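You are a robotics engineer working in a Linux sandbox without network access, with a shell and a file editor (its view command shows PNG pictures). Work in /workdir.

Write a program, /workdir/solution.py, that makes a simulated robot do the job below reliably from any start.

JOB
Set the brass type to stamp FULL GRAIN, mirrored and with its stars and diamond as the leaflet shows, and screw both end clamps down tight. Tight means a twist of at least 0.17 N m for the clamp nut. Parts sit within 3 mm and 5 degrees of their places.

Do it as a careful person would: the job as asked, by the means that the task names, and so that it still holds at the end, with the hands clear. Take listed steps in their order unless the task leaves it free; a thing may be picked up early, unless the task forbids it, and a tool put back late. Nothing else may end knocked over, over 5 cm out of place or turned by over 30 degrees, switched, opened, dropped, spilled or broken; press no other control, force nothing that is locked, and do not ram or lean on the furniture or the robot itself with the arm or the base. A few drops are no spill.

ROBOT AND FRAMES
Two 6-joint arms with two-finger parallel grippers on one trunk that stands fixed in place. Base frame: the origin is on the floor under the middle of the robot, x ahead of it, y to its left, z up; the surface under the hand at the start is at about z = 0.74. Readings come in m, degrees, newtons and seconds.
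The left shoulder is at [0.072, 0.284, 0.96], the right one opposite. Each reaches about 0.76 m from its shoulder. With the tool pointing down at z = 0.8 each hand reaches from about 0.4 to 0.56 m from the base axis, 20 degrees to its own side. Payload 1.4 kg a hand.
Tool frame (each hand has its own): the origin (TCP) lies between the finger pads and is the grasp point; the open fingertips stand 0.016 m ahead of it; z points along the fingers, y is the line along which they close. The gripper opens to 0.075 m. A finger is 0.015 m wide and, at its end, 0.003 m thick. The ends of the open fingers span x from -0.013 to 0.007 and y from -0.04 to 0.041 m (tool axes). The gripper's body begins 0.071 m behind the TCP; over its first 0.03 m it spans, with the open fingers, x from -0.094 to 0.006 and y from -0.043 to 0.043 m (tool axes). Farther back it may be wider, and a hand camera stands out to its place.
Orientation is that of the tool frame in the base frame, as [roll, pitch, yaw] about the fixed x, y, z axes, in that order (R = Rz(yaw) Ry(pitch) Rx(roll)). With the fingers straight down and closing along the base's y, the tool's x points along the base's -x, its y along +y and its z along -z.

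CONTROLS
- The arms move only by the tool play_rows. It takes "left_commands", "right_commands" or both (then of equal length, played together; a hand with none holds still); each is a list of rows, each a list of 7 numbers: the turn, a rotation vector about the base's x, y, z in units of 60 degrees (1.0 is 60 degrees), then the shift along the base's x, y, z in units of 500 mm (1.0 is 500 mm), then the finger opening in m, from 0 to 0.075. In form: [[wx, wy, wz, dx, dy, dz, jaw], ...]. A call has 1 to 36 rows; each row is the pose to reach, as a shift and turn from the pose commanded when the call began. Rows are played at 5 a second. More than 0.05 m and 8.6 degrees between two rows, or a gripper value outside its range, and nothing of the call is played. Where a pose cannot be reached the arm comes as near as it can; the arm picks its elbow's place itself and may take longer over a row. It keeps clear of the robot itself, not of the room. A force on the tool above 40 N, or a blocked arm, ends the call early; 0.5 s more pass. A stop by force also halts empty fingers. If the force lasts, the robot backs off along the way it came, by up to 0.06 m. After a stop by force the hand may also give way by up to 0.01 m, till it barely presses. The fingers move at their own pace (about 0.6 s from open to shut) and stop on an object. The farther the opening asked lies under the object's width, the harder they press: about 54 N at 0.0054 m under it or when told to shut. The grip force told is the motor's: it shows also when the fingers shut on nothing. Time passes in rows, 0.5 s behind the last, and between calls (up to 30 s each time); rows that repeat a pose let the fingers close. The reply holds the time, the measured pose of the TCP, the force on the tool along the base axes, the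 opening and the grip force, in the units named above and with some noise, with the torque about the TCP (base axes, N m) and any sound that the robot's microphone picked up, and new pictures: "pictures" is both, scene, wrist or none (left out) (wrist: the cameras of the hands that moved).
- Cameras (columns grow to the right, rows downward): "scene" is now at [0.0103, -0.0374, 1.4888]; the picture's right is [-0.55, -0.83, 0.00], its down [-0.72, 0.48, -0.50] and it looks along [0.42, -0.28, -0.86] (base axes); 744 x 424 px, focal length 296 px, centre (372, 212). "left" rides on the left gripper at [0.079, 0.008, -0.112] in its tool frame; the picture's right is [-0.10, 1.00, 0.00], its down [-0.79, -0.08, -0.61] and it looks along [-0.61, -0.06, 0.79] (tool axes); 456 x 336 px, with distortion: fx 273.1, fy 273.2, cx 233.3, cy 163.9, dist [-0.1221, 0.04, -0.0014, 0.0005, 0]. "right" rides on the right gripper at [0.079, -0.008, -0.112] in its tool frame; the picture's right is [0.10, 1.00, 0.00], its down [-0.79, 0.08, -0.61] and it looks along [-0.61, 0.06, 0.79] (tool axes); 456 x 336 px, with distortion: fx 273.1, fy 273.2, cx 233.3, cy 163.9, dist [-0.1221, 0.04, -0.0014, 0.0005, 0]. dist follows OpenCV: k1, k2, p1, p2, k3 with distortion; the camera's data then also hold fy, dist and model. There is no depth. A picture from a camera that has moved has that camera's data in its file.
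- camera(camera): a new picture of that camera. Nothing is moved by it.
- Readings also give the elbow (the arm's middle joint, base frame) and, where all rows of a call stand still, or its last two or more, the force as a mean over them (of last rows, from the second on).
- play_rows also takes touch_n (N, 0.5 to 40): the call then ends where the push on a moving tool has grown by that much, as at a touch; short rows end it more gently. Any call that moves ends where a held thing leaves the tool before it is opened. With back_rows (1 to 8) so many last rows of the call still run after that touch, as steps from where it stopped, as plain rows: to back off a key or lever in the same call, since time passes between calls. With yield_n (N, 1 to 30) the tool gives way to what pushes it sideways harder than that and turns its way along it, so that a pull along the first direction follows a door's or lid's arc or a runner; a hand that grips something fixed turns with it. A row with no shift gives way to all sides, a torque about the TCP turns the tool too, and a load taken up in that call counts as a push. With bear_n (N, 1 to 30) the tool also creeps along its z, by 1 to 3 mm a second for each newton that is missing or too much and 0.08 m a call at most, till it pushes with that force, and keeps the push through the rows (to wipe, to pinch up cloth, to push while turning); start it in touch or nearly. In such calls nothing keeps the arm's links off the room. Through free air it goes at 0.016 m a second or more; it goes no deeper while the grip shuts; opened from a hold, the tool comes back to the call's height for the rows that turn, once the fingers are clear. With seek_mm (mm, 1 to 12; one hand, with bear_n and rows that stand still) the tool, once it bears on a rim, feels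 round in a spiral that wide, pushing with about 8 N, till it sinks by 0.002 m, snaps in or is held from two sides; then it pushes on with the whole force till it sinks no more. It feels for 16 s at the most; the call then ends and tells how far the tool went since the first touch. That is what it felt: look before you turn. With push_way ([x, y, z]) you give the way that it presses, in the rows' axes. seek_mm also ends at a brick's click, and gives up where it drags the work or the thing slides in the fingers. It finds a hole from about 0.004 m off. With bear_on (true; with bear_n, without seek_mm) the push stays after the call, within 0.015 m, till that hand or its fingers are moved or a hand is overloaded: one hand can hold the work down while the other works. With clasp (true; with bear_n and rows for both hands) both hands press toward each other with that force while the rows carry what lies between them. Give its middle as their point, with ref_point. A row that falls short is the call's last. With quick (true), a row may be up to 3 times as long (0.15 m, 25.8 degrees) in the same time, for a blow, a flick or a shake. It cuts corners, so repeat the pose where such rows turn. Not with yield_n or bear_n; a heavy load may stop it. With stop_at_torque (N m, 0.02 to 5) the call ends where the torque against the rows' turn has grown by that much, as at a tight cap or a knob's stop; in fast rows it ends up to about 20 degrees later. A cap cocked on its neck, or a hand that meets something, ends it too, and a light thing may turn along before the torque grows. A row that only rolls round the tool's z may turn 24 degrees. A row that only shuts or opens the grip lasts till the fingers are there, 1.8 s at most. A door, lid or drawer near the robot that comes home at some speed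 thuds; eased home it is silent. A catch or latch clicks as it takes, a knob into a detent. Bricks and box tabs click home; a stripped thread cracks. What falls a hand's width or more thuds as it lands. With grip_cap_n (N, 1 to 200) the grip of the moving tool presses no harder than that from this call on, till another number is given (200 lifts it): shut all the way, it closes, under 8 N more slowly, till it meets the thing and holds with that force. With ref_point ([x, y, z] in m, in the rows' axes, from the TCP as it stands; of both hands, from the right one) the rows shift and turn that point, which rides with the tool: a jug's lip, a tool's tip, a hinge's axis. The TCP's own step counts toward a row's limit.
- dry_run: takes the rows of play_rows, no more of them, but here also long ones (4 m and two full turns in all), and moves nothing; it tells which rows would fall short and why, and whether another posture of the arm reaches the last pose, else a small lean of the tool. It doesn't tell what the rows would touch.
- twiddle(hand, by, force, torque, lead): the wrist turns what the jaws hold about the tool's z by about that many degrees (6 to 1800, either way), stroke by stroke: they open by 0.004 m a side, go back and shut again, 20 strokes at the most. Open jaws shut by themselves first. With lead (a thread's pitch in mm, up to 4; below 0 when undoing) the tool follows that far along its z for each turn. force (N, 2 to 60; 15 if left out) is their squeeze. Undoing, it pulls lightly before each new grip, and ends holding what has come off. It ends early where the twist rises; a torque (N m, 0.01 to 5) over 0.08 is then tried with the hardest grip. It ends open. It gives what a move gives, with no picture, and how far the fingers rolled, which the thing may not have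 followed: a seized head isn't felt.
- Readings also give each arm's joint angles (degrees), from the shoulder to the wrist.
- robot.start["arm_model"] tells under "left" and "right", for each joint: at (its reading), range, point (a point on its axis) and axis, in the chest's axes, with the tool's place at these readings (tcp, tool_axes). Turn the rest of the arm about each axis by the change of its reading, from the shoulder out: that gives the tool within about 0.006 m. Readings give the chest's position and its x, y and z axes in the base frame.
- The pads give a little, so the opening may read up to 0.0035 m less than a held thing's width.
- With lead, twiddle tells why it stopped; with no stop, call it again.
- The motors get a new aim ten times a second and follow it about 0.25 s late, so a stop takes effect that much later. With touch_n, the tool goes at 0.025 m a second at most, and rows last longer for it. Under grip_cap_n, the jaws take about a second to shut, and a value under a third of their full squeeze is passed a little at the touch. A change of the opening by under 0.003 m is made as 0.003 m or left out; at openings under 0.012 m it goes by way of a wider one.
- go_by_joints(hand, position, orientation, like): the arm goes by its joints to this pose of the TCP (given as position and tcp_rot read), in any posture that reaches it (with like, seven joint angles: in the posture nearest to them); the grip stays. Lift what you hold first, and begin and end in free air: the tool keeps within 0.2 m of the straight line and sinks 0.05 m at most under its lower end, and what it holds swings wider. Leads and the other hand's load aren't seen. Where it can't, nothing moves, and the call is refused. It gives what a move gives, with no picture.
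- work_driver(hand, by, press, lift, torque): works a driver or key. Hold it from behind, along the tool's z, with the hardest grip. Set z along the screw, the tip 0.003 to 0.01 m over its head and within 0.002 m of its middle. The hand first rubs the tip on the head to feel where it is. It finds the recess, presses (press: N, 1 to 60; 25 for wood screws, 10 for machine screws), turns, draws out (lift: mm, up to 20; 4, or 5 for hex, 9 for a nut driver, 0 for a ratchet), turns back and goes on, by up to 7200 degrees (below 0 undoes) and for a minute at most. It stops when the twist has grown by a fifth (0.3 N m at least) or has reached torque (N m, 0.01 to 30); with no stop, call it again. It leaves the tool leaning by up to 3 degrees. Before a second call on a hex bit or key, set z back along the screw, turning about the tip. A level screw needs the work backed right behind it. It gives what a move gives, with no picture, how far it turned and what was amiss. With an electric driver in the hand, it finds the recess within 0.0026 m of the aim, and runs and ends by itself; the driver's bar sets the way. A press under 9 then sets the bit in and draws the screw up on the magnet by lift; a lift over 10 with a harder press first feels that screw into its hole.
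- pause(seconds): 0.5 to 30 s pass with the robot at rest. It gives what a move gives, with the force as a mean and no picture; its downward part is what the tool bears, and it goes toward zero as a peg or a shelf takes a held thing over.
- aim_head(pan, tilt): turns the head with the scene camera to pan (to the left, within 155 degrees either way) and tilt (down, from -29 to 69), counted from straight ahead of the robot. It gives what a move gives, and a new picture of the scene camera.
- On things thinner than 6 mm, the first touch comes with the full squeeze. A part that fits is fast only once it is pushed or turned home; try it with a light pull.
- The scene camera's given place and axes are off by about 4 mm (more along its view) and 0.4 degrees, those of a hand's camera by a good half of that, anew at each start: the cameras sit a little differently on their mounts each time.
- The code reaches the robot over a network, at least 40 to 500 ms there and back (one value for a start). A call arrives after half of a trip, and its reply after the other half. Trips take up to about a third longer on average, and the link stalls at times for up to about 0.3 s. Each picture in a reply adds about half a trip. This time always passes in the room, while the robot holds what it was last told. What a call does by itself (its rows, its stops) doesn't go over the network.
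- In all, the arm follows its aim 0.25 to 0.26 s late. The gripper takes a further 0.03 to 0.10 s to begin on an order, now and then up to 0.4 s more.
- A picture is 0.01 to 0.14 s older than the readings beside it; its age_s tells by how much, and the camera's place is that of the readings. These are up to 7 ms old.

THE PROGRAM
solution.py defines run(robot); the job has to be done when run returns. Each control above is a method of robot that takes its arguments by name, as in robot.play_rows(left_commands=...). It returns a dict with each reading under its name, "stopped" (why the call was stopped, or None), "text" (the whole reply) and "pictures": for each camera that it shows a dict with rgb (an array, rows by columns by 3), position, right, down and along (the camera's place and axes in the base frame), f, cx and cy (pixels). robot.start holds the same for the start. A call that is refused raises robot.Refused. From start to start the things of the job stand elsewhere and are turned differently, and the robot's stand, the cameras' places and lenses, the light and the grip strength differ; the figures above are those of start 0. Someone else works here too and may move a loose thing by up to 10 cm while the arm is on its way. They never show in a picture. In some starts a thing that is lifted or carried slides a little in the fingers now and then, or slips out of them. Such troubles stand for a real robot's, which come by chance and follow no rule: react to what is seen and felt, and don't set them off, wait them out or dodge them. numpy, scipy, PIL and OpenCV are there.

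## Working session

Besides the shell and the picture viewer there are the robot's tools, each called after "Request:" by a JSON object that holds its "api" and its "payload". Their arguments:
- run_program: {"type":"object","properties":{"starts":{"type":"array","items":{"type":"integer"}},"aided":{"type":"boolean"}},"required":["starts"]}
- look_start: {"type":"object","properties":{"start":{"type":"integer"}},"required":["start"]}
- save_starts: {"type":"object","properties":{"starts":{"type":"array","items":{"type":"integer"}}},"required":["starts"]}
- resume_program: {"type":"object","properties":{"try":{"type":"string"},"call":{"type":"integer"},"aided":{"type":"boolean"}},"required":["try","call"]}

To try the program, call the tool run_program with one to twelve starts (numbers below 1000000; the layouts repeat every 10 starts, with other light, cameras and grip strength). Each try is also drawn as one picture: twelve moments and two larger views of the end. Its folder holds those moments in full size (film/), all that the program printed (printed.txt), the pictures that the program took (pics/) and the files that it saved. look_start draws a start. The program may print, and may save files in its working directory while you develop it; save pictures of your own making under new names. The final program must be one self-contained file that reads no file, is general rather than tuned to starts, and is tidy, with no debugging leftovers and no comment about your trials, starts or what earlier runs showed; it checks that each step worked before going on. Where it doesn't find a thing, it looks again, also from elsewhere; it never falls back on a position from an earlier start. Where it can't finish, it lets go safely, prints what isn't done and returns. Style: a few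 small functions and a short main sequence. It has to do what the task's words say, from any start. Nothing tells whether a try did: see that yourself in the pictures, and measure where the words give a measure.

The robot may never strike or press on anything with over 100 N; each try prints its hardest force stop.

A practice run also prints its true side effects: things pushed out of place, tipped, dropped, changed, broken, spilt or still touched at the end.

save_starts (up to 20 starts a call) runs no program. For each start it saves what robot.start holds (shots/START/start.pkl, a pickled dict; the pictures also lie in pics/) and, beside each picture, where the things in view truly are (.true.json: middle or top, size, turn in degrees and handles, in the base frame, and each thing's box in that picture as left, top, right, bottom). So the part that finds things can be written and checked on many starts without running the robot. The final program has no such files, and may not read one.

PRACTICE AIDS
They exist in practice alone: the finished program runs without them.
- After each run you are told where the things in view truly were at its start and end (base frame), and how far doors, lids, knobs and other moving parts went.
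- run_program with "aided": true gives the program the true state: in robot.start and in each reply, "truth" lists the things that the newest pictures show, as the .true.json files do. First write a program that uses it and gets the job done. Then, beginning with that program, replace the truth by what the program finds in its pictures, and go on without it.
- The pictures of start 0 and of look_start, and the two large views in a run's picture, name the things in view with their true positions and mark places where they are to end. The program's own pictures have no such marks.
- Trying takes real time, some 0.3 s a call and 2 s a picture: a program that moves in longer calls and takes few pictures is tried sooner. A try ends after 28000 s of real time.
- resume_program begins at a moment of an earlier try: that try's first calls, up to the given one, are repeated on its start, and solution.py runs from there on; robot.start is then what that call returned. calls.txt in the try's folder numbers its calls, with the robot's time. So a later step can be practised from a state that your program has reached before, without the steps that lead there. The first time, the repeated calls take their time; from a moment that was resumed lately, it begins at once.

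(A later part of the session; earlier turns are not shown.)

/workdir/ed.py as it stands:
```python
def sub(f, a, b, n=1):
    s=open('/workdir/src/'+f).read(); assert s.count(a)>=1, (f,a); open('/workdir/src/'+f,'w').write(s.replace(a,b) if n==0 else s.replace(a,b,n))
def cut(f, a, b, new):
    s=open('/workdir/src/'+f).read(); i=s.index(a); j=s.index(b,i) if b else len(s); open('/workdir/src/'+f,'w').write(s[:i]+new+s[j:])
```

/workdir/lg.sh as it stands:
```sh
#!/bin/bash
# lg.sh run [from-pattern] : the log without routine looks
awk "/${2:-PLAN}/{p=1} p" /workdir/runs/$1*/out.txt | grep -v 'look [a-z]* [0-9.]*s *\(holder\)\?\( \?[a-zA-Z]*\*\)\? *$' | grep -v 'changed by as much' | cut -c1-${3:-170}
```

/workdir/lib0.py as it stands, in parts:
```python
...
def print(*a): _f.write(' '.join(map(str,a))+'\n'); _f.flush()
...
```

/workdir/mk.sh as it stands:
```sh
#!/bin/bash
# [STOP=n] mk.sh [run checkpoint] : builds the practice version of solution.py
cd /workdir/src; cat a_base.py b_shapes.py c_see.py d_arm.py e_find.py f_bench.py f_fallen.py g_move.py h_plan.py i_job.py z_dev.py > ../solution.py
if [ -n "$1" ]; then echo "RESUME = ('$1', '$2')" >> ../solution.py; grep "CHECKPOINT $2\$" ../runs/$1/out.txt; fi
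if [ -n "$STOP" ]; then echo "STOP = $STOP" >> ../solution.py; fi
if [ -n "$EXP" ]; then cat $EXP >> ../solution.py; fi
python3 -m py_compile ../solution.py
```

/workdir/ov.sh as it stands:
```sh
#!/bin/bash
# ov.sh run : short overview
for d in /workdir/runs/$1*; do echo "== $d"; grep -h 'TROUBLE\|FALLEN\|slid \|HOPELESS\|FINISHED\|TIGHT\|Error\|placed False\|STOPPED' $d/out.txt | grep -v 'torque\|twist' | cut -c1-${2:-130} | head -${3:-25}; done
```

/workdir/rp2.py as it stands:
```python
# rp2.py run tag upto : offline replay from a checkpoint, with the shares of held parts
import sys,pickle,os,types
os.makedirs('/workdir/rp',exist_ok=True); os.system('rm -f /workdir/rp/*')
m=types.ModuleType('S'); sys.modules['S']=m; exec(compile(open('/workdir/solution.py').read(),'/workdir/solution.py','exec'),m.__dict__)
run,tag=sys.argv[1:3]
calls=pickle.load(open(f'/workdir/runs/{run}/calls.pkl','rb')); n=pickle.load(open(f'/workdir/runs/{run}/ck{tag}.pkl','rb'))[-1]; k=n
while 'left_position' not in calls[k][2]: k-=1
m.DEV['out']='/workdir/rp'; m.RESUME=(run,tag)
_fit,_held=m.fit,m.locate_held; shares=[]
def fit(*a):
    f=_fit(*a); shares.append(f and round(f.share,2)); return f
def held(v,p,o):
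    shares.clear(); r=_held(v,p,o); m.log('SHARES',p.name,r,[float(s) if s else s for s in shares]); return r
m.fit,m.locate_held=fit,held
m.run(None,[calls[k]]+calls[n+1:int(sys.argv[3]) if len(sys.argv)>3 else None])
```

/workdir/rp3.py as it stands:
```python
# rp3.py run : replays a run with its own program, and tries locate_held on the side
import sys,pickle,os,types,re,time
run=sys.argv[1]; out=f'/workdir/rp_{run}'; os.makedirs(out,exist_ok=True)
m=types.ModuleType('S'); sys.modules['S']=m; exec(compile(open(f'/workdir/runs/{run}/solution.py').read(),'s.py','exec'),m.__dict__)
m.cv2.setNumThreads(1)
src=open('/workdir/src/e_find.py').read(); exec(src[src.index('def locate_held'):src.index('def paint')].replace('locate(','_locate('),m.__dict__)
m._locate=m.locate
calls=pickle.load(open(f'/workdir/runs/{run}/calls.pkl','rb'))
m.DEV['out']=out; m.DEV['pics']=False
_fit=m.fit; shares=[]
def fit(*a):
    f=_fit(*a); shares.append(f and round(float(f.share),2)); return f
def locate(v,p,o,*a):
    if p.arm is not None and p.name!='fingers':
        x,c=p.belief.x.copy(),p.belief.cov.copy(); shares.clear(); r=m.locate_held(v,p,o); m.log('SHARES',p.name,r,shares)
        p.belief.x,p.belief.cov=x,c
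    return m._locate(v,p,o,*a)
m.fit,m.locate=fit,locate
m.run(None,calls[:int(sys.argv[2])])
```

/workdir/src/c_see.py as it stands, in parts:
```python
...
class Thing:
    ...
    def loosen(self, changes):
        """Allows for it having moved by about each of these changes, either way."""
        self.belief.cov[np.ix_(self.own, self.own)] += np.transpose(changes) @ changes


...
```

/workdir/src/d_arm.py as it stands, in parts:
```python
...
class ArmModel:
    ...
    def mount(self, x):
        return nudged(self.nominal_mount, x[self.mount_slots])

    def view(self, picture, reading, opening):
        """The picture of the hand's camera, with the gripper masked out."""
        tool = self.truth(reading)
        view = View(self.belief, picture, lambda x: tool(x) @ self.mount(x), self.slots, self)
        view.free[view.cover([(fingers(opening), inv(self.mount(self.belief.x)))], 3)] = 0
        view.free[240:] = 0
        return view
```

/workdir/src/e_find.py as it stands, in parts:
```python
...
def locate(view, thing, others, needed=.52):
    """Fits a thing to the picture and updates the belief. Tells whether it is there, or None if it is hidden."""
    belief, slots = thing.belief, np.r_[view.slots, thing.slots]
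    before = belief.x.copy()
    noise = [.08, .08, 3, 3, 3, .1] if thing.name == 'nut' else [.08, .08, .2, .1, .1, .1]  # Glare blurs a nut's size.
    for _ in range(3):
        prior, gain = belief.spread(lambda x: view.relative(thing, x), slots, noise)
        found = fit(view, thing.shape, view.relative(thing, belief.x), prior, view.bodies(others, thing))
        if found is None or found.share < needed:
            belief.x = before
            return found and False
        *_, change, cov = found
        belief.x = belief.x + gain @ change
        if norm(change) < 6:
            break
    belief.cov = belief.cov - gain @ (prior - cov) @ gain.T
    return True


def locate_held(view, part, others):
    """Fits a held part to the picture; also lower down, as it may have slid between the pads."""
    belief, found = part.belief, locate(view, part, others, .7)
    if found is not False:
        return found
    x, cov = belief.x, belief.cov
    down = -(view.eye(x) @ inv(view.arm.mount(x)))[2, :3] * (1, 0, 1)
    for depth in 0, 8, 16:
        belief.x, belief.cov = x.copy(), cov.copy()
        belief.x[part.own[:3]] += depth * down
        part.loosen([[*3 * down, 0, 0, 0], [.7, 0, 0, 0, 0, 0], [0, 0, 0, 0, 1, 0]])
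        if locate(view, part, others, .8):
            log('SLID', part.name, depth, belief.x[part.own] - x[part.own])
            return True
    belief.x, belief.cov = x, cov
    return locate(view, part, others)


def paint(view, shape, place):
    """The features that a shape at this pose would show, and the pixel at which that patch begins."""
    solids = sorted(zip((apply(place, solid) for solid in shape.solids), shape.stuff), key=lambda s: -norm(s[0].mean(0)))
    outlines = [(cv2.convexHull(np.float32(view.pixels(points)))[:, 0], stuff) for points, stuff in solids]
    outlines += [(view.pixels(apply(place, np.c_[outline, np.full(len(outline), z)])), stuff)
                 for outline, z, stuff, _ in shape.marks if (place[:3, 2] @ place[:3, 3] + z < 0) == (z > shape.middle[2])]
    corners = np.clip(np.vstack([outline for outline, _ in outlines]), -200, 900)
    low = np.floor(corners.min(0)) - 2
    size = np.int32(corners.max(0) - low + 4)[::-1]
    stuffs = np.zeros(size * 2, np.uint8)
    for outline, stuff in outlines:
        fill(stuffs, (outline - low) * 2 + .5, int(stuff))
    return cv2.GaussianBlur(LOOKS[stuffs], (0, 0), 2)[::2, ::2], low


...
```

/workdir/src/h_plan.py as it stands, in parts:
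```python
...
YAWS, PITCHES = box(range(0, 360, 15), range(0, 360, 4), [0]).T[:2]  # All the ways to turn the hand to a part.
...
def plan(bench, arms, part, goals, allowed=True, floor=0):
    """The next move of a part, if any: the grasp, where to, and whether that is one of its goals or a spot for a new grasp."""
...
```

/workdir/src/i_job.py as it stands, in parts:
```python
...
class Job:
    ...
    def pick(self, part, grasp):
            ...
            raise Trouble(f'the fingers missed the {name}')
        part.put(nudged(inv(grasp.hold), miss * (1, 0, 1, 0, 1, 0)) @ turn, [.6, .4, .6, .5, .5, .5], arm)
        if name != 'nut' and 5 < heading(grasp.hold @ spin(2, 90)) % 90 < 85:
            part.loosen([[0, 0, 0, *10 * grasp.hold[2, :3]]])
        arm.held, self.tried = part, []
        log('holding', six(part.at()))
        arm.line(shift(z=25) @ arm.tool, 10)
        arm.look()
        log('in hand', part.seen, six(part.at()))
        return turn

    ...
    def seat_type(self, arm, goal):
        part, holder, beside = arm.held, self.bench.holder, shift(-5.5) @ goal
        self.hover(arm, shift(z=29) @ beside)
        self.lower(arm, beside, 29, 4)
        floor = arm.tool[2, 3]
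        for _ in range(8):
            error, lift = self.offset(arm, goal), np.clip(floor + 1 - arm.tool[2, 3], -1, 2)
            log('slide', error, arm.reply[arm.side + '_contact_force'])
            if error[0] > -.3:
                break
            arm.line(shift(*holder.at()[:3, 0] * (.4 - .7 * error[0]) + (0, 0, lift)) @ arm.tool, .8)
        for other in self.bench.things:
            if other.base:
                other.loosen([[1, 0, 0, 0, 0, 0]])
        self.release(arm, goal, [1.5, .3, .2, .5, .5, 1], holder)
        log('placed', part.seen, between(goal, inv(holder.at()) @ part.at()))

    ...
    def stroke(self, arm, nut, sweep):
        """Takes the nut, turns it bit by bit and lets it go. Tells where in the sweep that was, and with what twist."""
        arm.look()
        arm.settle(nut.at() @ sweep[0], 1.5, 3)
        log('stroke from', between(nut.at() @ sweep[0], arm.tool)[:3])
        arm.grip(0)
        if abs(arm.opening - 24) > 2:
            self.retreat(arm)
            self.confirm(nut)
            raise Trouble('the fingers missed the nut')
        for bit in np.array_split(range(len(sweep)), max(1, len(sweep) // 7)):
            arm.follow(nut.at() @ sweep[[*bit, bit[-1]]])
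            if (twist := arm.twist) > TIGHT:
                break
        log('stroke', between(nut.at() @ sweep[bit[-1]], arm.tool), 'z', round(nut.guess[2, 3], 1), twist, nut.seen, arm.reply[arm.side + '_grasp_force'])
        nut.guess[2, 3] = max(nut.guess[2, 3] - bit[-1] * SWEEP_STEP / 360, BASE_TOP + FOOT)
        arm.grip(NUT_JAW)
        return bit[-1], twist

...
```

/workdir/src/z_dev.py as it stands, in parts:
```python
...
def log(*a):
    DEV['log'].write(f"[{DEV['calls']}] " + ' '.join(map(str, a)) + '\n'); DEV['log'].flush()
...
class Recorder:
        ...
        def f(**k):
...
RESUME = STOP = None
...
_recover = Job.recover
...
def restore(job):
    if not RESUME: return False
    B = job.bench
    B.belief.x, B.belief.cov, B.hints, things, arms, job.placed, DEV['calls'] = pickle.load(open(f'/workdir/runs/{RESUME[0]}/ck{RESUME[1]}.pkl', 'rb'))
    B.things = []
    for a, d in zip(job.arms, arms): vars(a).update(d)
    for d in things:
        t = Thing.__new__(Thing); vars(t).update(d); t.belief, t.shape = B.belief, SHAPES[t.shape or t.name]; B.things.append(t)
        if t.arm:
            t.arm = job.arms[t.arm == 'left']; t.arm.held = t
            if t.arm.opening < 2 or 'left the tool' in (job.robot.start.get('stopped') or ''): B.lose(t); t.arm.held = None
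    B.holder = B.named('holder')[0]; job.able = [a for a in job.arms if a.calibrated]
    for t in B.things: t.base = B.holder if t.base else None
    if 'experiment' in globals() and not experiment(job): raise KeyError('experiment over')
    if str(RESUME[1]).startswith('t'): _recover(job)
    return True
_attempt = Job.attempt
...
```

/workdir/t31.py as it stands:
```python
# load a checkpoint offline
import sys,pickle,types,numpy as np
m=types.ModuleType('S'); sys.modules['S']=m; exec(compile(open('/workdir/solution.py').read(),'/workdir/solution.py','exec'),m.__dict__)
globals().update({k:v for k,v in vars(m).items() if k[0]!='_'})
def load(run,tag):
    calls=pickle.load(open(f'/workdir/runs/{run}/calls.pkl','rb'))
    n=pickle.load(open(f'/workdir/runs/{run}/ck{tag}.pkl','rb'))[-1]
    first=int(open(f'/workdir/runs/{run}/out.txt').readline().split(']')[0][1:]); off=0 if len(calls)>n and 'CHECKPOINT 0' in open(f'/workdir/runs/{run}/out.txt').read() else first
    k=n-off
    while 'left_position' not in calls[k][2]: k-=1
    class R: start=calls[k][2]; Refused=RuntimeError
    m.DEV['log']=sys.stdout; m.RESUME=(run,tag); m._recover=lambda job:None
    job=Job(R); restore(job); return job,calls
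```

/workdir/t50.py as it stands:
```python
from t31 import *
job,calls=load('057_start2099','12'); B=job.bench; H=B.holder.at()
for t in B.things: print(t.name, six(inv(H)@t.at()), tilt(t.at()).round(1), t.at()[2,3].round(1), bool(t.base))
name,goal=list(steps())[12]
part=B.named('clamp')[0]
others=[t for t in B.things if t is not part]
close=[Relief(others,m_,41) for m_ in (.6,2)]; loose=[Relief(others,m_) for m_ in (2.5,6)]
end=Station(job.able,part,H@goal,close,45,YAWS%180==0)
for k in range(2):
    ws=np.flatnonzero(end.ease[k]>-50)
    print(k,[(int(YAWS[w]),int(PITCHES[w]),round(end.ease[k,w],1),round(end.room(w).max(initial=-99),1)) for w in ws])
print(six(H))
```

```bash
cd /workdir; awk -F'[][]' '$2>=60 && $2<=95' runs/057_start2088/out.txt | grep -v 'holding' | cut -c1-140 | head -24; python3 - <<'E'
import cv2,re,numpy as np,glob
fs=sorted(glob.glob('/workdir/runs/057_start2088/o*.jpg')); ks=[int(f[-8:-4]) for f in fs]
sel=[ks.index(73)-1,ks.index(73),ks.index(77),ks.index(423)]
ims=[cv2.resize(cv2.imread(fs[i])[170:370,360:560],None,fx=2,fy=2) for i in sel]
cv2.imwrite('/workdir/v/a.png',np.hstack(ims))
E
```

```text
[60] look right 0.3s 
[60] VOTES [ 728.93 -242.39  753.  ] 4.352422 5
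[60] FALLEN L 0.94652677 [ 731.5  -241.28  740.  ] [0. 0. 1.] 116.69588064394051
[60] PLAN star right merit 0.33 width 20 tilt 36 36 [ 2.57  4.45 21.13] [   0.   -125.     -0.06   -0.03   -0.03  179.85]
[62] look right 0.6s 
[64] look right 0.6s 
[70] look right 0.6s 
[71] grip error [ 1.01  0.86  0.76 -0.2   0.13 -0.03] opening 11.6 20 -27
[73] look right 0.6s star*?
[73] in hand False [   9.27   -0.     20.87 -109.66 -104.06   35.77]
[77] look right 0.5s holder star*?
[79] set down [ 0.8  -0.1  -3.11 -0.05 -0.07 -0.25]
[82] look right 0.5s holder
[82] PLAN star right merit 1.03 width 20 tilt 4 4 [-0.22  0.   28.18] final
[86] look right 0.4s holder
[89] look right 0.4s holder
[92] look right 1.2s holder
[93] grip error [-0.08  0.94  0.21 -0.15 -0.1  -0.15] opening 19.099999999999998 20 0
[95] look right 0.3s holder star*
[95] in hand True [   1.33   -0.05   27.91   -0.21 -175.8    -0.  ]
```

View /workdir/v/a.png

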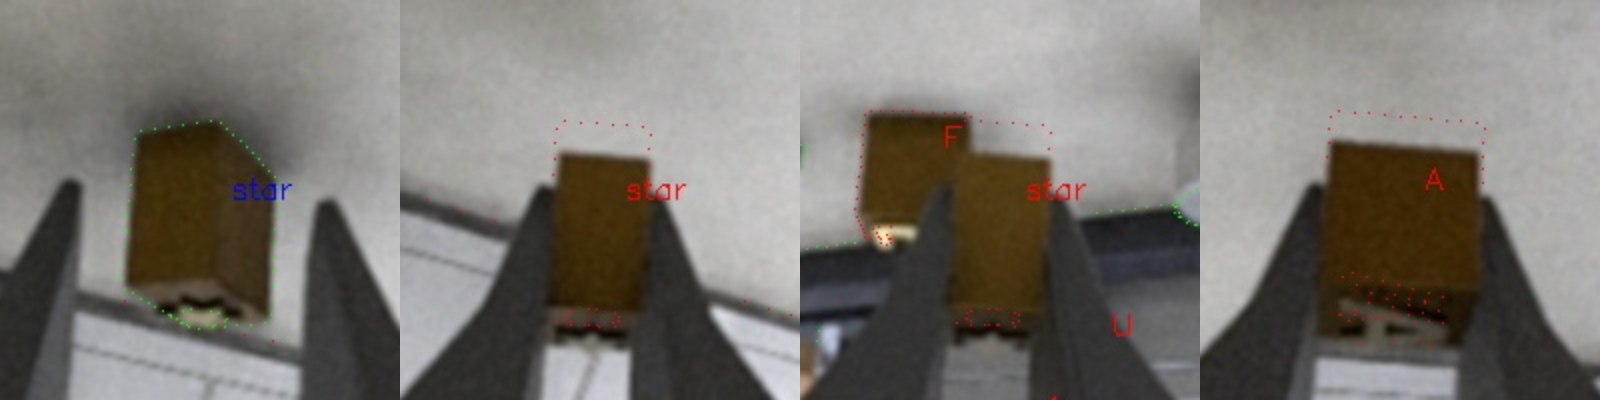

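```bash
cd /workdir; python3 - <<'E'
from ed import *
cut('e_find.py', 'def locate_held', 'def paint', '''def locate_held(view, part, others):
    """Fits a held part to the picture; unless that goes well, also lower down, as it may have slid between the pads."""
    belief, x, cov = part.belief, part.belief.x, part.belief.cov
    down = -(view.eye(x) @ inv(view.arm.mount(x)))[2, :3] * (1, 0, 1)
    best = locate(view, part, others), belief.x, belief.cov
    for depth in 0, 8, 16:
        if best[0] is None or best[0] > .7:
            break
        belief.x, belief.cov = x.copy(), cov.copy()
        belief.x[part.own[:3]] += depth * down
        part.loosen([[*3 * down, 0, 0, 0], [1, 0, 0, 0, 0, 0], [0, 0, 0, 0, 1, 0]])
        if share := locate(view, part, others, max(.6, best[0] + .15)):
            log('SLID', part.name, depth, best[0], share, belief.x[part.own] - x[part.own])
            best = share, belief.x, belief.cov
    share, belief.x, belief.cov = best
    return share


''')
sub('e_find.py', """    belief.cov = belief.cov - gain @ (prior - cov) @ gain.T
    return True""", """    belief.cov = belief.cov - gain @ (prior - cov) @ gain.T
    return found.share""")
sub('e_find.py', "Tells whether it is there, or None if it is hidden.", "Tells how well it fits: False if not at all, None if it is hidden.")
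sub('i_job.py', "log('in hand', part.seen,", "log('in hand', bool(part.seen),")
sub('i_job.py', "log('placed', part.seen,", "log('placed', bool(part.seen),", 0)
sub('i_job.py', "twist, nut.seen,", "twist, bool(nut.seen),")
E
sed -i "s/^m._locate=m.locate/exec(src[src.index('def locate('):src.index('def locate_held')].replace('def locate(','def _locate('),m.__dict__)/" rp3.py
./mk.sh; python3 rp2.py 057_start2065 13 572; grep 'SLID\|SHARES' rp/out.txt; (OMP_NUM_THREADS=1 timeout 570 python3 rp3.py 057_start2077 560 &  OMP_NUM_THREADS=1 timeout 570 python3 rp3.py 057_start2088 690; wait); for r in 2077 2088; do grep 'SLID\|SHARES.*False' rp_057_start$r/out.txt; done; awk -F'[][]' '$2>=660 && $2<=692' runs/057_start2088/out.txt | grep -v 'holding\|\] look' | cut -c1-140
```

```text
[566] SLID clamp 16 False 0.995745336017416 [13.81 -0.19 19.34  0.14  1.97 -0.08]
[566] SHARES clamp 0.995745336017416 [0.14, 0.14, 0.34, 0.91, 1.0]
[219] SLID diamond 0 False 0.8566300490261732 [-1.71 -0.04 -2.29  0.06  0.42  0.01]
[73] SLID star 0 False 0.6768898321843934 [-2.72  0.   -2.59  1.33  0.83  1.86]
[77] SHARES star False [0.19, 0.6, 0.55, 0.21]
[423] SLID A 0 False 0.682044615795389 [-2.35 -0.1  -3.23  0.07 -0.8  -0.09]
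[427] SLID A 0 0.5413459794643812 0.7458414289401218 [-2.38 -0.07 -2.95  0.07 -0.25 -0.06]
[660] PLAN nut right merit 0.98 width 24 tilt 0 0 [-0.  -0.  27.5] final
[670] grip error [ 0.52  0.77  0.1  -0.1  -0.08  0.14] opening 23.5 24 0
[672] in hand True [  -0.06    0.13   26.3  -155.69   89.95   -0.48]
[673]   STOPPED play_rows stopped in row 2 (right hand): the held thing left the tool; the commanded pose is now the measured one
[673] TROUBLE the part slipped out of the fingers
[673] CHECKPOINT t673
[676] PLAN nut right merit 1.08 width 24 tilt 0 0 [-0.  -0.  27.5] final
[685] grip error [-0.76 -0.06 -0.14 -0.04 -0.16 -0.21] opening 23.5 24 0
[687] in hand True [   0.1     0.31   27.05 -155.59   89.93   -0.7 ]
[688]   STOPPED play_rows stopped in row 2 (right hand): the held thing left the tool; the commanded pose is now the measured one
[688] TROUBLE the part slipped out of the fingers
[688] CHECKPOINT t688
[691] PLAN nut right merit 1.08 width 24 tilt 0 0 [-0.  -0.  27.5] finalreplay mismatch play_rows camera at 569
end of replay
end of replay
```

```bash
cd /workdir; python3 - <<'E'
from ed import *
sub('z_dev.py', "if str(RESUME[1]).startswith('t'): _recover(job)", "if str(RESUME[1]).startswith('t'): _attempt(job, _recover, job)")
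E
./mk.sh; cat >> t50.py <<'E'
mv=plan(B,job.able,part,[H@goal],YAWS%180==0,41); print('PLAN',mv and (mv[0].merit,mv[2]))
E
python3 t50.py | tail -1;  STOP=14 ./mk.sh 057_start2065 t572
```

```text
PLAN (np.float64(0.07279276008127117), True)
[572] CHECKPOINT t572
```

Request:
{"api": "resume_program", "payload": {"try": "057_start2065", "call": 572}}

```text
start 2065: the program ran to its end; ended at 1397 s after 41 calls; force stops 0; side effects: none; picture: runs/058_start2065/film.png
truly, at the start (base frame, m): letter f type middle [0.618, -0.285, 0.752], turned -20.0 degrees; letter u type middle [0.27, -0.109, 0.752], turned 11.0 degrees; letter l type middle [0.354, -0.109, 0.752], turned 88.0 degrees; letter l type middle [0.544, -0.336, 0.752], turned -155.0 degrees; diamond type middle [0.389, -0.007, 0.752], turned 54.0 degrees; letter g type middle [0.547, 0.012, 0.752], turned -124.0 degrees; letter r type middle [0.619, 0.003, 0.752], turned 175.0 degrees; letter a type middle [0.4, -0.073, 0.752], turned -89.0 degrees; letter i type middle [0.364, -0.229, 0.752], turned 123.0 degrees; letter n type middle [0.374, -0.281, 0.752], turned 146.0 degrees; star type middle [0.623, -0.237, 0.752], turned 78.0 degrees; end clamp middle [0.463, 0.262, 0.757], turned 162.0 degrees; end clamp middle [0.591, 0.08, 0.757], turned -66.0 degrees; clamp nut middle [0.393, 0.079, 0.751], turned -24.0 degrees; clamp nut middle [0.318, -0.032, 0.751], turned 54.0 degrees; letter o type middle [0.438, -0.184, 0.761], turned -90.0 degrees
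truly, at the end (base frame, m): star type middle [0.47, -0.041, 0.786], turned 90.0 degrees; letter f type middle [0.47, -0.029, 0.786], turned -90.0 degrees; letter u type middle [0.47, -0.015, 0.786], turned -90.0 degrees; letter l type middle [0.47, 0.012, 0.786], turned -90.0 degrees; letter l type middle [0.47, -0.002, 0.786], turned -90.0 degrees; letter g type middle [0.47, 0.035, 0.786], turned -90.0 degrees; letter r type middle [0.47, 0.05, 0.786], turned -90.0 degrees; letter a type middle [0.47, 0.066, 0.786], turned -90.0 degrees; letter i type middle [0.47, 0.078, 0.786], turned 90.0 degrees; letter n type middle [0.47, 0.089, 0.786], turned -90.0 degrees; star type middle [0.47, 0.103, 0.786], turned 90.0 degrees; end clamp middle [0.469, -0.076, 0.769], turned -90.0 degrees; end clamp middle [0.47, 0.135, 0.769], turned 90.0 degrees; clamp nut middle [0.393, 0.079, 0.751], turned -24.0 degrees; clamp nut middle [0.318, -0.032, 0.751], turned 54.0 degrees; letter o type middle [0.438, -0.184, 0.761], turned -90.0 degrees
 if tag == STOP: raise KeyError('stop')
                    ^^^^^^^^^^^^^^^^^^^^^^
KeyError: 'stop'
```

```bash
cd /workdir; ./lg.sh 058_start2065 . 150 | grep -v 'align\|slide\|holding\|^ ' | head -30
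```

```text
[575] SLID clamp 16 False 0.9958803131605396 [12.62 -0.38 18.06  0.45 -0.55 -0.51]
[575] TROUBLE the clamp has slid in the fingers
[575] CHECKPOINT t575
[583] set down [-0.95 -0.2  -1.07 -0.04  0.08 -0.3 ]
[589] CHECKPOINT 13
[589] PLAN clamp left merit 0.43 width 22 tilt 8 8 [-16.39   0.    38.26] final
[596] grip error [-0.77 -0.46 -0.1   0.09 -0.12 -0.15] opening 21.0 22 0
[598] in hand True [-21.43  -0.02  36.42  -0.16 172.06   0.03]
[610] down [  0.54  -0.58 -12.82   0.01   0.05   0.03] [2.1, 1.9, 5.9]
[613] placed False [-0.  0.  0. -0. -0.  0.]
[613] CHECKPOINT 14
[613] Traceback (most recent call last):
KeyError: 'stop'
```

```bash
cd /workdir; ./mk.sh; tail -1 solution.py | cut -c1-100
```

```text
        if robot is not None: pickle.dump(rec.calls, open('calls.pkl', 'wb'))
```

Request:
{"api": "run_program", "payload": {"starts": [3101,3112,3123,3134,3145,3156,3167,3179]}}

```text
start 3101: the program ran to its end; ended at 2827 s after 1153 calls; force stops 0; side effects: none; picture: runs/059_start3101/film.png
truly, at the start (base frame, m): star type middle [0.559, 0.121, 0.752], turned 118.0 degrees; letter f type middle [0.428, -0.053, 0.752], turned 165.0 degrees; letter u type middle [0.369, -0.027, 0.752], turned -67.0 degrees; letter l type middle [0.479, -0.405, 0.752], turned 83.0 degrees; letter l type middle [0.624, -0.21, 0.752], turned 116.0 degrees; diamond type middle [0.603, -0.175, 0.752], turned 95.0 degrees; letter g type middle [0.409, -0.403, 0.752], turned -113.0 degrees; letter r type middle [0.388, 0.117, 0.752], turned 91.0 degrees; letter a type middle [0.37, 0.048, 0.752], turned -52.0 degrees; letter i type middle [0.281, -0.154, 0.752], turned 62.0 degrees; letter n type middle [0.571, 0.009, 0.752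], turned 63.0 degrees; star type middle [0.551, -0.079, 0.752], turned 126.0 degrees; end clamp middle [0.36, 0.261, 0.757], turned -14.0 degrees; end clamp middle [0.625, -0.045, 0.757], turned -169.0 degrees; clamp nut middle [0.448, 0.222, 0.751], turned -60.0 degrees; clamp nut middle [0.626, -0.124, 0.751], turned -42.0 degrees
truly, at the end (base frame, m): star type middle [0.47, 0.103, 0.786], turned 90.0 degrees; letter f type middle [0.47, -0.028, 0.786], turned -90.0 degrees; letter u type middle [0.47, -0.015, 0.786], turned -90.0 degrees; letter l type middle [0.47, -0.001, 0.786], turned -90.0 degrees; letter l type middle [0.47, 0.012, 0.786], turned -90.0 degrees; diamond type middle [0.47, 0.023, 0.786], turned 90.0 degrees; letter g type middle [0.47, 0.035, 0.786], turned -90.0 degrees; letter r type middle [0.47, 0.05, 0.786], turned -90.0 degrees; letter a type middle [0.47, 0.066, 0.786], turned -90.0 degrees; letter i type middle [0.47, 0.078, 0.786], turned 90.0 degrees; letter n type middle [0.47, 0.089, 0.786], turned 90.0 degrees; star type middle [0.47, -0.041, 0.786], turned 90.0 degrees; end clamp middle [0.47, 0.135, 0.769], turned 91.0 degrees; end clamp middle [0.47, -0.075, 0.769], turned -90.0 degrees; clamp nut middle [0.47, 0.147, 0.769], turned 14.0 degrees; clamp nut middle [0.47, -0.088, 0.769], turned -148.0 degrees

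start 3112: the program ran to its end; ended at 1885 s after 811 calls; force stops 0; side effects: none; picture: runs/059_start3112/film.png
truly, at the start (base frame, m): star type middle [0.617, 0.07, 0.752], turned -69.0 degrees; letter f type middle [0.567, 0.049, 0.752], turned -22.0 degrees; letter u type middle [0.634, -0.067, 0.752], turned 11.0 degrees; letter l type middle [0.534, -0.048, 0.752], turned 121.0 degrees; letter l type middle [0.639, -0.223, 0.752], turned 54.0 degrees; diamond type middle [0.395, -0.156, 0.752], turned -178.0 degrees; letter g type middle [0.561, -0.107, 0.752], turned -55.0 degrees; letter r type middle [0.385, -0.069, 0.752], turned 10.0 degrees; letter a type middle [0.615, -0.304, 0.752], turned -70.0 degrees; letter i type middle [0.366, -0.326, 0.752], turned 149.0 degrees; letter n type middle [0.253, -0.238, 0.752], turned 97.0 degrees; star type middle [0.364, -0.234, 0.752], turned -142.0 degrees; end clamp middle [0.461, 0.164, 0.757], turned -34.0 degrees; end clamp middle [0.538, 0.127, 0.757], turned -68.0 degrees; clamp nut middle [0.394, 0.274, 0.751], turned -112.0 degrees; clamp nut middle [0.33, 0.05, 0.751], turned -140.0 degrees
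truly, at the end (base frame, m): star type middle [0.47, 0.051, 0.786], turned -90.0 degrees; letter f type middle [0.47, -0.08, 0.786], turned -90.0 degrees; letter u type middle [0.47, -0.067, 0.786], turned -90.0 degrees; letter l type middle [0.47, -0.053, 0.786], turned -90.0 degrees; letter l type middle [0.47, -0.04, 0.786], turned -90.0 degrees; diamond type middle [0.47, -0.029, 0.786], turned -90.0 degrees; letter g type middle [0.47, -0.017, 0.786], turned -90.0 degrees; letter r type middle [0.47, -0.001, 0.786], turned -90.0 degrees; letter a type middle [0.47, 0.014, 0.786], turned -90.0 degrees; letter i type middle [0.47, 0.026, 0.786], turned -90.0 degrees; letter n type middle [0.47, 0.038, 0.786], turned 90.0 degrees; star type middle [0.47, -0.093, 0.786], turned -90.0 degrees; end clamp middle [0.47, 0.085, 0.769], turned 90.0 degrees; end clamp middle [0.47, -0.125, 0.769], turned -90.0 degrees; clamp nut middle [0.47, 0.097, 0.769], turned -37.0 degrees; clamp nut middle [0.47, -0.138, 0.769], turned 113.0 degrees

start 3123: the program ran to its end; ended at 2073 s after 814 calls; force stops 0; side effects: none; picture: runs/059_start3123/film.png
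truly, at the start (base frame, m): star type middle [0.611, 0.107, 0.752], turned -45.0 degrees; letter f type middle [0.353, -0.252, 0.752], turned 140.0 degrees; letter u type middle [0.353, -0.18, 0.752], turned 128.0 degrees; letter l type middle [0.416, 0.015, 0.752], turned 135.0 degrees; letter l type middle [0.597, 0.032, 0.752], turned -156.0 degrees; diamond type middle [0.493, -0.338, 0.752], turned -80.0 degrees; letter g type middle [0.336, -0.067, 0.752], turned 25.0 degrees; letter r type middle [0.567, -0.033, 0.752], turned 8.0 degrees; letter a type middle [0.694, -0.236, 0.752], turned -83.0 degrees; letter i type middle [0.672, -0.297, 0.752], turned 120.0 degrees; letter n type middle [0.695, -0.074, 0.752], turned 55.0 degrees; star type middle [0.646, -0.003, 0.752], turned 96.0 degrees; end clamp middle [0.466, 0.336, 0.757], turned -126.0 degrees; end clamp middle [0.429, 0.173, 0.757], turned -151.0 degrees; clamp nut middle [0.449, 0.067, 0.751], turned -95.0 degrees; clamp nut middle [0.465, 0.253, 0.751], turned 9.0 degrees
truly, at the end (base frame, m): star type middle [0.52, 0.102, 0.786], turned -90.0 degrees; letter f type middle [0.52, -0.03, 0.786], turned -90.0 degrees; letter u type middle [0.52, -0.017, 0.786], turned -90.0 degrees; letter l type middle [0.52, 0.012, 0.786], turned -90.0 degrees; letter l type middle [0.52, -0.002, 0.786], turned -90.0 degrees; diamond type middle [0.52, 0.023, 0.786], turned 90.0 degrees; letter g type middle [0.52, 0.035, 0.786], turned -90.0 degrees; letter r type middle [0.52, 0.05, 0.786], turned -90.0 degrees; letter a type middle [0.52, 0.066, 0.786], turned -90.0 degrees; letter i type middle [0.52, 0.078, 0.786], turned -90.0 degrees; letter n type middle [0.52, 0.089, 0.786], turned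 90.0 degrees; star type middle [0.52, -0.043, 0.786], turned 90.0 degrees; end clamp middle [0.52, 0.135, 0.769], turned 90.0 degrees; end clamp middle [0.52, -0.076, 0.769], turned -90.0 degrees; clamp nut middle [0.52, -0.088, 0.769], turned -155.0 degrees; clamp nut middle [0.52, 0.147, 0.769], turned 83.0 degrees

start 3134: the program ran to its end; ended at 2051 s after 830 calls; force stops 0; side effects: none; picture: runs/059_start3134/film.png
truly, at the start (base frame, m): letter u type middle [0.354, -0.408, 0.752], turned -67.0 degrees; letter l type middle [0.354, -0.194, 0.752], turned -22.0 degrees; letter l type middle [0.243, -0.213, 0.752], turned 112.0 degrees; diamond type middle [0.359, -0.516, 0.752], turned 163.0 degrees; letter g type middle [0.428, -0.475, 0.752], turned 60.0 degrees; letter r type middle [0.564, -0.356, 0.752], turned -86.0 degrees; letter a type middle [0.284, -0.299, 0.752], turned -139.0 degrees; letter i type middle [0.231, -0.33, 0.752], turned 40.0 degrees; star type middle [0.223, -0.166, 0.752], turned 174.0 degrees; end clamp middle [0.656, -0.111, 0.757], turned 43.0 degrees; end clamp middle [0.445, -0.354, 0.757], turned -3.0 degrees; clamp nut middle [0.5, -0.294, 0.751], turned -175.0 degrees; clamp nut middle [0.51, -0.098, 0.751], turned 47.0 degrees; letter o type middle [0.19, -0.401, 0.761], turned -133.0 degrees; letter e type middle [0.28, -0.485, 0.761], turned -133.0 degrees; type board middle [0.214, -0.466, 0.746], turned -133.0 degrees
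truly, at the end (base frame, m): star type middle [0.339, -0.327, 0.786], turned -135.0 degrees; letter f type middle [0.347, -0.318, 0.786], turned -135.0 degrees; letter u type middle [0.357, -0.308, 0.786], turned -135.0 degrees; letter l type middle [0.367, -0.299, 0.786], turned -135.0 degrees; letter l type middle [0.376, -0.289, 0.786], turned -135.0 degrees; diamond type middle [0.384, -0.281, 0.786], turned -135.0 degrees; letter g type middle [0.392, -0.273, 0.786], turned -135.0 degrees; letter r type middle [0.403, -0.262, 0.786], turned -136.0 degrees; letter a type middle [0.414, -0.25, 0.786], turned -135.0 degrees; letter i type middle [0.423, -0.242, 0.786], turned 45.0 degrees; letter n type middle [0.431, -0.234, 0.786], turned -134.0 degrees; star type middle [0.44, -0.224, 0.786], turned -136.0 degrees; end clamp middle [0.463, -0.202, 0.769], turned 46.0 degrees; end clamp middle [0.315, -0.35, 0.769], turned -136.0 degrees; clamp nut middle [0.306, -0.359, 0.769], turned 34.0 degrees; clamp nut middle [0.472, -0.193, 0.769], turned 77.0 degrees

start 3145: the program ran to its end; ended at 2189 s after 841 calls; force stops 0; side effects: none; picture: runs/059_start3145/film.png
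truly, at the start (base frame, m): star type middle [0.73, -0.314, 0.752], turned 74.0 degrees; letter f type middle [0.618, -0.285, 0.752], turned -20.0 degrees; letter u type middle [0.27, -0.109, 0.752], turned 11.0 degrees; letter l type middle [0.354, -0.109, 0.752], turned 88.0 degrees; letter l type middle [0.544, -0.336, 0.752], turned -155.0 degrees; diamond type middle [0.389, -0.007, 0.752], turned 54.0 degrees; letter g type middle [0.547, 0.012, 0.752], turned -124.0 degrees; letter r type middle [0.619, 0.003, 0.752], turned 175.0 degrees; letter a type middle [0.4, -0.073, 0.752], turned -89.0 degrees; letter i type middle [0.364, -0.229, 0.752], turned 123.0 degrees; letter n type middle [0.374, -0.281, 0.752], turned 146.0 degrees; star type middle [0.623, -0.237, 0.752], turned 78.0 degrees; end clamp middle [0.463, 0.262, 0.757], turned 162.0 degrees; end clamp middle [0.591, 0.08, 0.757], turned -66.0 degrees; clamp nut middle [0.393, 0.079, 0.751], turned -24.0 degrees; clamp nut middle [0.318, -0.032, 0.751], turned 54.0 degrees
truly, at the end (base frame, m): star type middle [0.47, 0.102, 0.786], turned -90.0 degrees; letter f type middle [0.47, -0.03, 0.786], turned -90.0 degrees; letter u type middle [0.47, -0.017, 0.786], turned -90.0 degrees; letter l type middle [0.47, 0.01, 0.786], turned -91.0 degrees; letter l type middle [0.47, -0.003, 0.786], turned -91.0 degrees; diamond type middle [0.47, 0.021, 0.786], turned 89.0 degrees; letter g type middle [0.47, 0.033, 0.786], turned -91.0 degrees; letter r type middle [0.47, 0.048, 0.786], turned -91.0 degrees; letter a type middle [0.47, 0.064, 0.786], turned -91.0 degrees; letter i type middle [0.47, 0.076, 0.786], turned 89.0 degrees; letter n type middle [0.47, 0.089, 0.786], turned -90.0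 degrees; star type middle [0.47, -0.043, 0.786], turned 90.0 degrees; end clamp middle [0.47, 0.135, 0.769], turned 90.0 degrees; end clamp middle [0.47, -0.075, 0.769], turned -91.0 degrees; clamp nut middle [0.47, -0.088, 0.769], turned -111.0 degrees; clamp nut middle [0.47, 0.147, 0.769], turned 131.0 degrees

start 3156: the program ran to its end; ended at 2975 s after 1395 calls; force stops 0; side effects: none; picture: runs/059_start3156/film.png
truly, at the start (base frame, m): star type middle [0.617, 0.022, 0.752], turned 5.0 degrees; letter f type middle [0.567, -0.01, 0.752], turned 24.0 degrees; letter u type middle [0.617, -0.244, 0.752], turned 112.0 degrees; letter l type middle [0.541, 0.094, 0.752], turned 119.0 degrees; letter l type middle [0.39, 0.083, 0.752], turned 138.0 degrees; diamond type middle [0.532, 0.18, 0.752], turned 112.0 degrees; letter g type middle [0.386, -0.068, 0.752], turned -100.0 degrees; letter r type middle [0.624, -0.142, 0.752], turned -31.0 degrees; letter a type middle [0.512, -0.093, 0.752], turned -153.0 degrees; letter i type middle [0.72, -0.214, 0.752], turned -80.0 degrees; letter n type middle [0.25, -0.224, 0.752], turned -4.0 degrees; star type middle [0.366, -0.349, 0.752], turned 36.0 degrees; end clamp middle [0.369, 0.193, 0.757], turned -89.0 degrees; end clamp middle [0.625, -0.044, 0.757], turned 97.0 degrees; clamp nut middle [0.379, -0.018, 0.751], turned 162.0 degrees; letter o type middle [0.438, -0.184, 0.761], turned -90.0 degrees
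truly, at the end (base frame, m): star type middle [0.47, 0.103, 0.786], turned -90.0 degrees; letter f type middle [0.47, -0.028, 0.786], turned -90.0 degrees; letter u type middle [0.47, -0.015, 0.786], turned -90.0 degrees; letter l type middle [0.47, 0.012, 0.786], turned -90.0 degrees; letter l type middle [0.47, -0.001, 0.786], turned -90.0 degrees; diamond type middle [0.47, 0.023, 0.786], turned 90.0 degrees; letter g type middle [0.47, 0.035, 0.786], turned -90.0 degrees; letter r type middle [0.47, 0.05, 0.786], turned -90.0 degrees; letter a type middle [0.47, 0.066, 0.786], turned -90.0 degrees; letter i type middle [0.47, 0.078, 0.786], turned -90.0 degrees; letter n type middle [0.47, 0.089, 0.786], turned -90.0 degrees; star type middle [0.47, -0.041, 0.786], turned 90.0 degrees; end clamp middle [0.47, 0.135, 0.769], turned 90.0 degrees; end clamp middle [0.413, -0.077, 0.757], turned -58.0 degrees; clamp nut middle [0.47, 0.147, 0.769], turned -121.0 degrees; clamp nut middle [0.47, -0.088, 0.769], turned 30.0 degrees

start 3167: the program ran to its end; ended at 1836 s after 812 calls; force stops 0; side effects: none; picture: runs/059_start3167/film.png
truly, at the start (base frame, m): star type middle [0.594, -0.141, 0.752], turned -39.0 degrees; letter f type middle [0.64, -0.09, 0.752], turned 145.0 degrees; letter u type middle [0.345, -0.205, 0.752], turned 112.0 degrees; letter l type middle [0.612, 0.055, 0.752], turned 159.0 degrees; letter l type middle [0.382, 0.011, 0.752], turned 171.0 degrees; diamond type middle [0.532, -0.013, 0.752], turned -3.0 degrees; letter g type middle [0.531, -0.163, 0.752], turned -172.0 degrees; letter r type middle [0.331, -0.087, 0.752], turned -87.0 degrees; letter a type middle [0.482, -0.142, 0.752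], turned 73.0 degrees; letter i type middle [0.33, -0.167, 0.752], turned -115.0 degrees; letter n type middle [0.31, 0.011, 0.752], turned 154.0 degrees; star type middle [0.409, -0.104, 0.752], turned -111.0 degrees; end clamp middle [0.504, 0.288, 0.757], turned 83.0 degrees; end clamp middle [0.584, 0.118, 0.757], turned -163.0 degrees; clamp nut middle [0.275, 0.117, 0.751], turned 62.0 degrees; clamp nut middle [0.553, 0.22, 0.751], turned -44.0 degrees
truly, at the end (base frame, m): star type middle [0.47, -0.042, 0.786], turned 90.0 degrees; letter f type middle [0.47, -0.029, 0.786], turned -90.0 degrees; letter u type middle [0.47, -0.016, 0.786], turned -90.0 degrees; letter l type middle [0.47, 0.011, 0.786], turned -90.0 degrees; letter l type middle [0.47, -0.002, 0.786], turned -90.0 degrees; diamond type middle [0.47, 0.022, 0.786], turned 90.0 degrees; letter g type middle [0.47, 0.034, 0.786], turned -90.0 degrees; letter r type middle [0.47, 0.049, 0.786], turned -90.0 degrees; letter a type middle [0.47, 0.065, 0.786], turned -90.0 degrees; letter i type middle [0.47, 0.077, 0.786], turned -90.0 degrees; letter n type middle [0.47, 0.088, 0.786], turned -90.0 degrees; star type middle [0.47, 0.102, 0.786], turned -90.0 degrees; end clamp middle [0.47, 0.135, 0.769], turned 91.0 degrees; end clamp middle [0.47, -0.076, 0.769], turned -91.0 degrees; clamp nut middle [0.47, -0.088, 0.769], turned -31.0 degrees; clamp nut middle [0.47, 0.147, 0.769], turned 34.0 degrees

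start 3179: the program ran to its end; ended at 1847 s after 839 calls; force stops 0; side effects: none; picture: runs/059_start3179/film.png
truly, at the start (base frame, m): star type middle [0.613, -0.129, 0.752], turned 134.0 degrees; letter f type middle [0.381, -0.212, 0.752], turned -94.0 degrees; letter l type middle [0.354, -0.114, 0.752], turned -10.0 degrees; letter l type middle [0.538, -0.357, 0.752], turned -114.0 degrees; diamond type middle [0.621, 0.113, 0.752], turned 149.0 degrees; letter g type middle [0.572, 0.042, 0.752], turned -166.0 degrees; letter r type middle [0.636, -0.18, 0.752], turned -79.0 degrees; letter a type middle [0.333, -0.014, 0.752], turned -124.0 degrees; letter i type middle [0.49, -0.348, 0.752], turned 121.0 degrees; letter n type middle [0.546, -0.057, 0.752], turned 66.0 degrees; star type middle [0.616, -0.318, 0.752], turned -19.0 degrees; end clamp middle [0.427, 0.336, 0.757], turned -90.0 degrees; end clamp middle [0.505, 0.272, 0.757], turned -61.0 degrees; clamp nut middle [0.596, 0.179, 0.751], turned -20.0 degrees; clamp nut middle [0.398, 0.14, 0.751], turned -130.0 degrees; letter o type middle [0.438, -0.184, 0.761], turned -90.0 degrees
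truly, at the end (base frame, m): star type middle [0.47, 0.102, 0.786], turned -90.0 degrees; letter f type middle [0.47, -0.03, 0.786], turned -90.0 degrees; letter u type middle [0.47, -0.016, 0.786], turned -90.0 degrees; letter l type middle [0.47, 0.011, 0.786], turned -90.0 degrees; letter l type middle [0.47, -0.003, 0.786], turned -90.0 degrees; diamond type middle [0.47, 0.022, 0.786], turned 90.0 degrees; letter g type middle [0.47, 0.034, 0.786], turned -90.0 degrees; letter r type middle [0.47, 0.049, 0.786], turned -90.0 degrees; letter a type middle [0.47, 0.065, 0.786], turned -90.0 degrees; letter i type middle [0.47, 0.077, 0.786], turned -90.0 degrees; letter n type middle [0.47, 0.088, 0.786], turned 90.0 degrees; star type middle [0.47, -0.042, 0.786], turned 90.0 degrees; end clamp middle [0.47, 0.135, 0.769], turned 91.0 degrees; end clamp middle [0.47, -0.075, 0.769], turned -90.0 degrees; clamp nut middle [0.47, -0.088, 0.769], turned -125.0 degrees; clamp nut middle [0.47, 0.147, 0.769], turned -55.0 degrees
```

```bash
cd /workdir; ./ov.sh 059 110 14; grep -c SLID runs/059*/out.txt
```

```text
== /workdir/runs/059_start3101
[70] TROUBLE the star has slid in the fingers
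[305] TROUBLE the G is not where it was
[564]   STOPPED play_rows stopped in row 15 (left hand): the held thing left the tool; the commanded pose is n
[564] TROUBLE the part slipped out of the fingers
[578] FALLEN R 0.96037185 [427.41 124.29 761.3 ] [ 0.  0. -1.] 158.59218516237078
[611] FALLEN R 0.95940495 [314.25  22.87 748.  ] [1. 0. 0.] -120.74056108233701
[843] placed False [ 0. -0.  0.  0.  0. -0.]
[1004] TIGHT 0.28 18.0
[1146] TIGHT 0.3 18.0
[1149] FINISHED
== /workdir/runs/059_start3112
[508] placed False [ 0.  0.  0. -0. -0.  0.]
[535] placed False [ 0.  0.  0. -0.  0. -0.]
[668] TIGHT 0.3 18.0
[804] TIGHT 0.46 18.0
[807] FINISHED
== /workdir/runs/059_start3123
[60] FALLEN N 0.9606321 [702.66 -76.2  740.  ] [0. 0. 1.] 54.33632980082532
[671] TIGHT 0.39 18.0
[807] TIGHT 0.31 18.0
[810] FINISHED
== /workdir/runs/059_start3134
[178] TROUBLE the L is not where it was
[496] placed False [-0.  0.  0. -0.  0. -0.]
[544] placed False [ 0. -0.  0. -0.  0.  0.]
[670] TIGHT 0.27 18.0
[677] TROUBLE the nut is not where it was
[682] TROUBLE the nut is not where it was
[823] TIGHT 0.38 18.0
[826] FINISHED
== /workdir/runs/059_start3145
[529] placed False [ 0.  0.  0.  0. -0. -0.]
[557] placed False [-0.  0.  0. -0. -0. -0.]
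[688] TIGHT 0.26 18.0
[834] TIGHT 0.43 18.0
[837] FINISHED
== /workdir/runs/059_start3156
[62] FALLEN I 0.95798266 [ 716.09 -217.01  740.  ] [0. 0. 1.] -81.60781990901498
[190] TROUBLE the L is not where it was
[429]   STOPPED play_rows stopped in row 5 (left hand): the held thing left the tool; the commanded pose is no
[429] TROUBLE the part slipped out of the fingers
[443] FALLEN N 0.9318701 [ 310.88 -145.12  750.  ] [0. 1. 0.] -150.96267320984975
[608] placed False [-0.  0.  0. -0. -0. -0.]
[634] placed False [-0.  0.  0.  0. -0. -0.]
[689] TROUBLE the nut does not go down into its place
[745] TROUBLE the nut does not go down into its place
[767]   STOPPED play_rows stopped in row 3 (right hand): the held thing left the tool; the commanded pose is n
[767] TROUBLE the part slipped out of the fingers
[828] TROUBLE the nut does not go down into its place
[901] TROUBLE the nut does not go down into its place
[954] TROUBLE the nut does not go down into its place
== /workdir/runs/059_start3167
[117] TROUBLE the U is not where it was
[244] TROUBLE the G is not where it was
[257] FALLEN G 0.80800635 [ 539.23 -159.84  740.  ] [0. 0. 1.] -175.5645495798588
[520] placed False [0. 0. 0. 0. 0. 0.]
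[653]   STOPPED play_rows stopped in row 9 (right hand): the held thing left the tool; the commanded pose is n
[653] TROUBLE stopped in row 9 (right hand): the held thing left the tool; the commanded pose is now the measu
[675] TIGHT 0.27 18.0
[805] TIGHT 0.42 18.0
[808] FINISHED
== /workdir/runs/059_start3179
[536] placed False [-0.  0.  0.  0.  0. -0.]
[698] TIGHT 0.39 18.0
[832] TIGHT 0.35 18.0
[835] FINISHED
runs/059_start3101/out.txt:2
runs/059_start3112/out.txt:0
runs/059_start3123/out.txt:1
runs/059_start3134/out.txt:0
runs/059_start3145/out.txt:1
runs/059_start3156/out.txt:0
runs/059_start3167/out.txt:0
runs/059_start3179/out.txt:0
```

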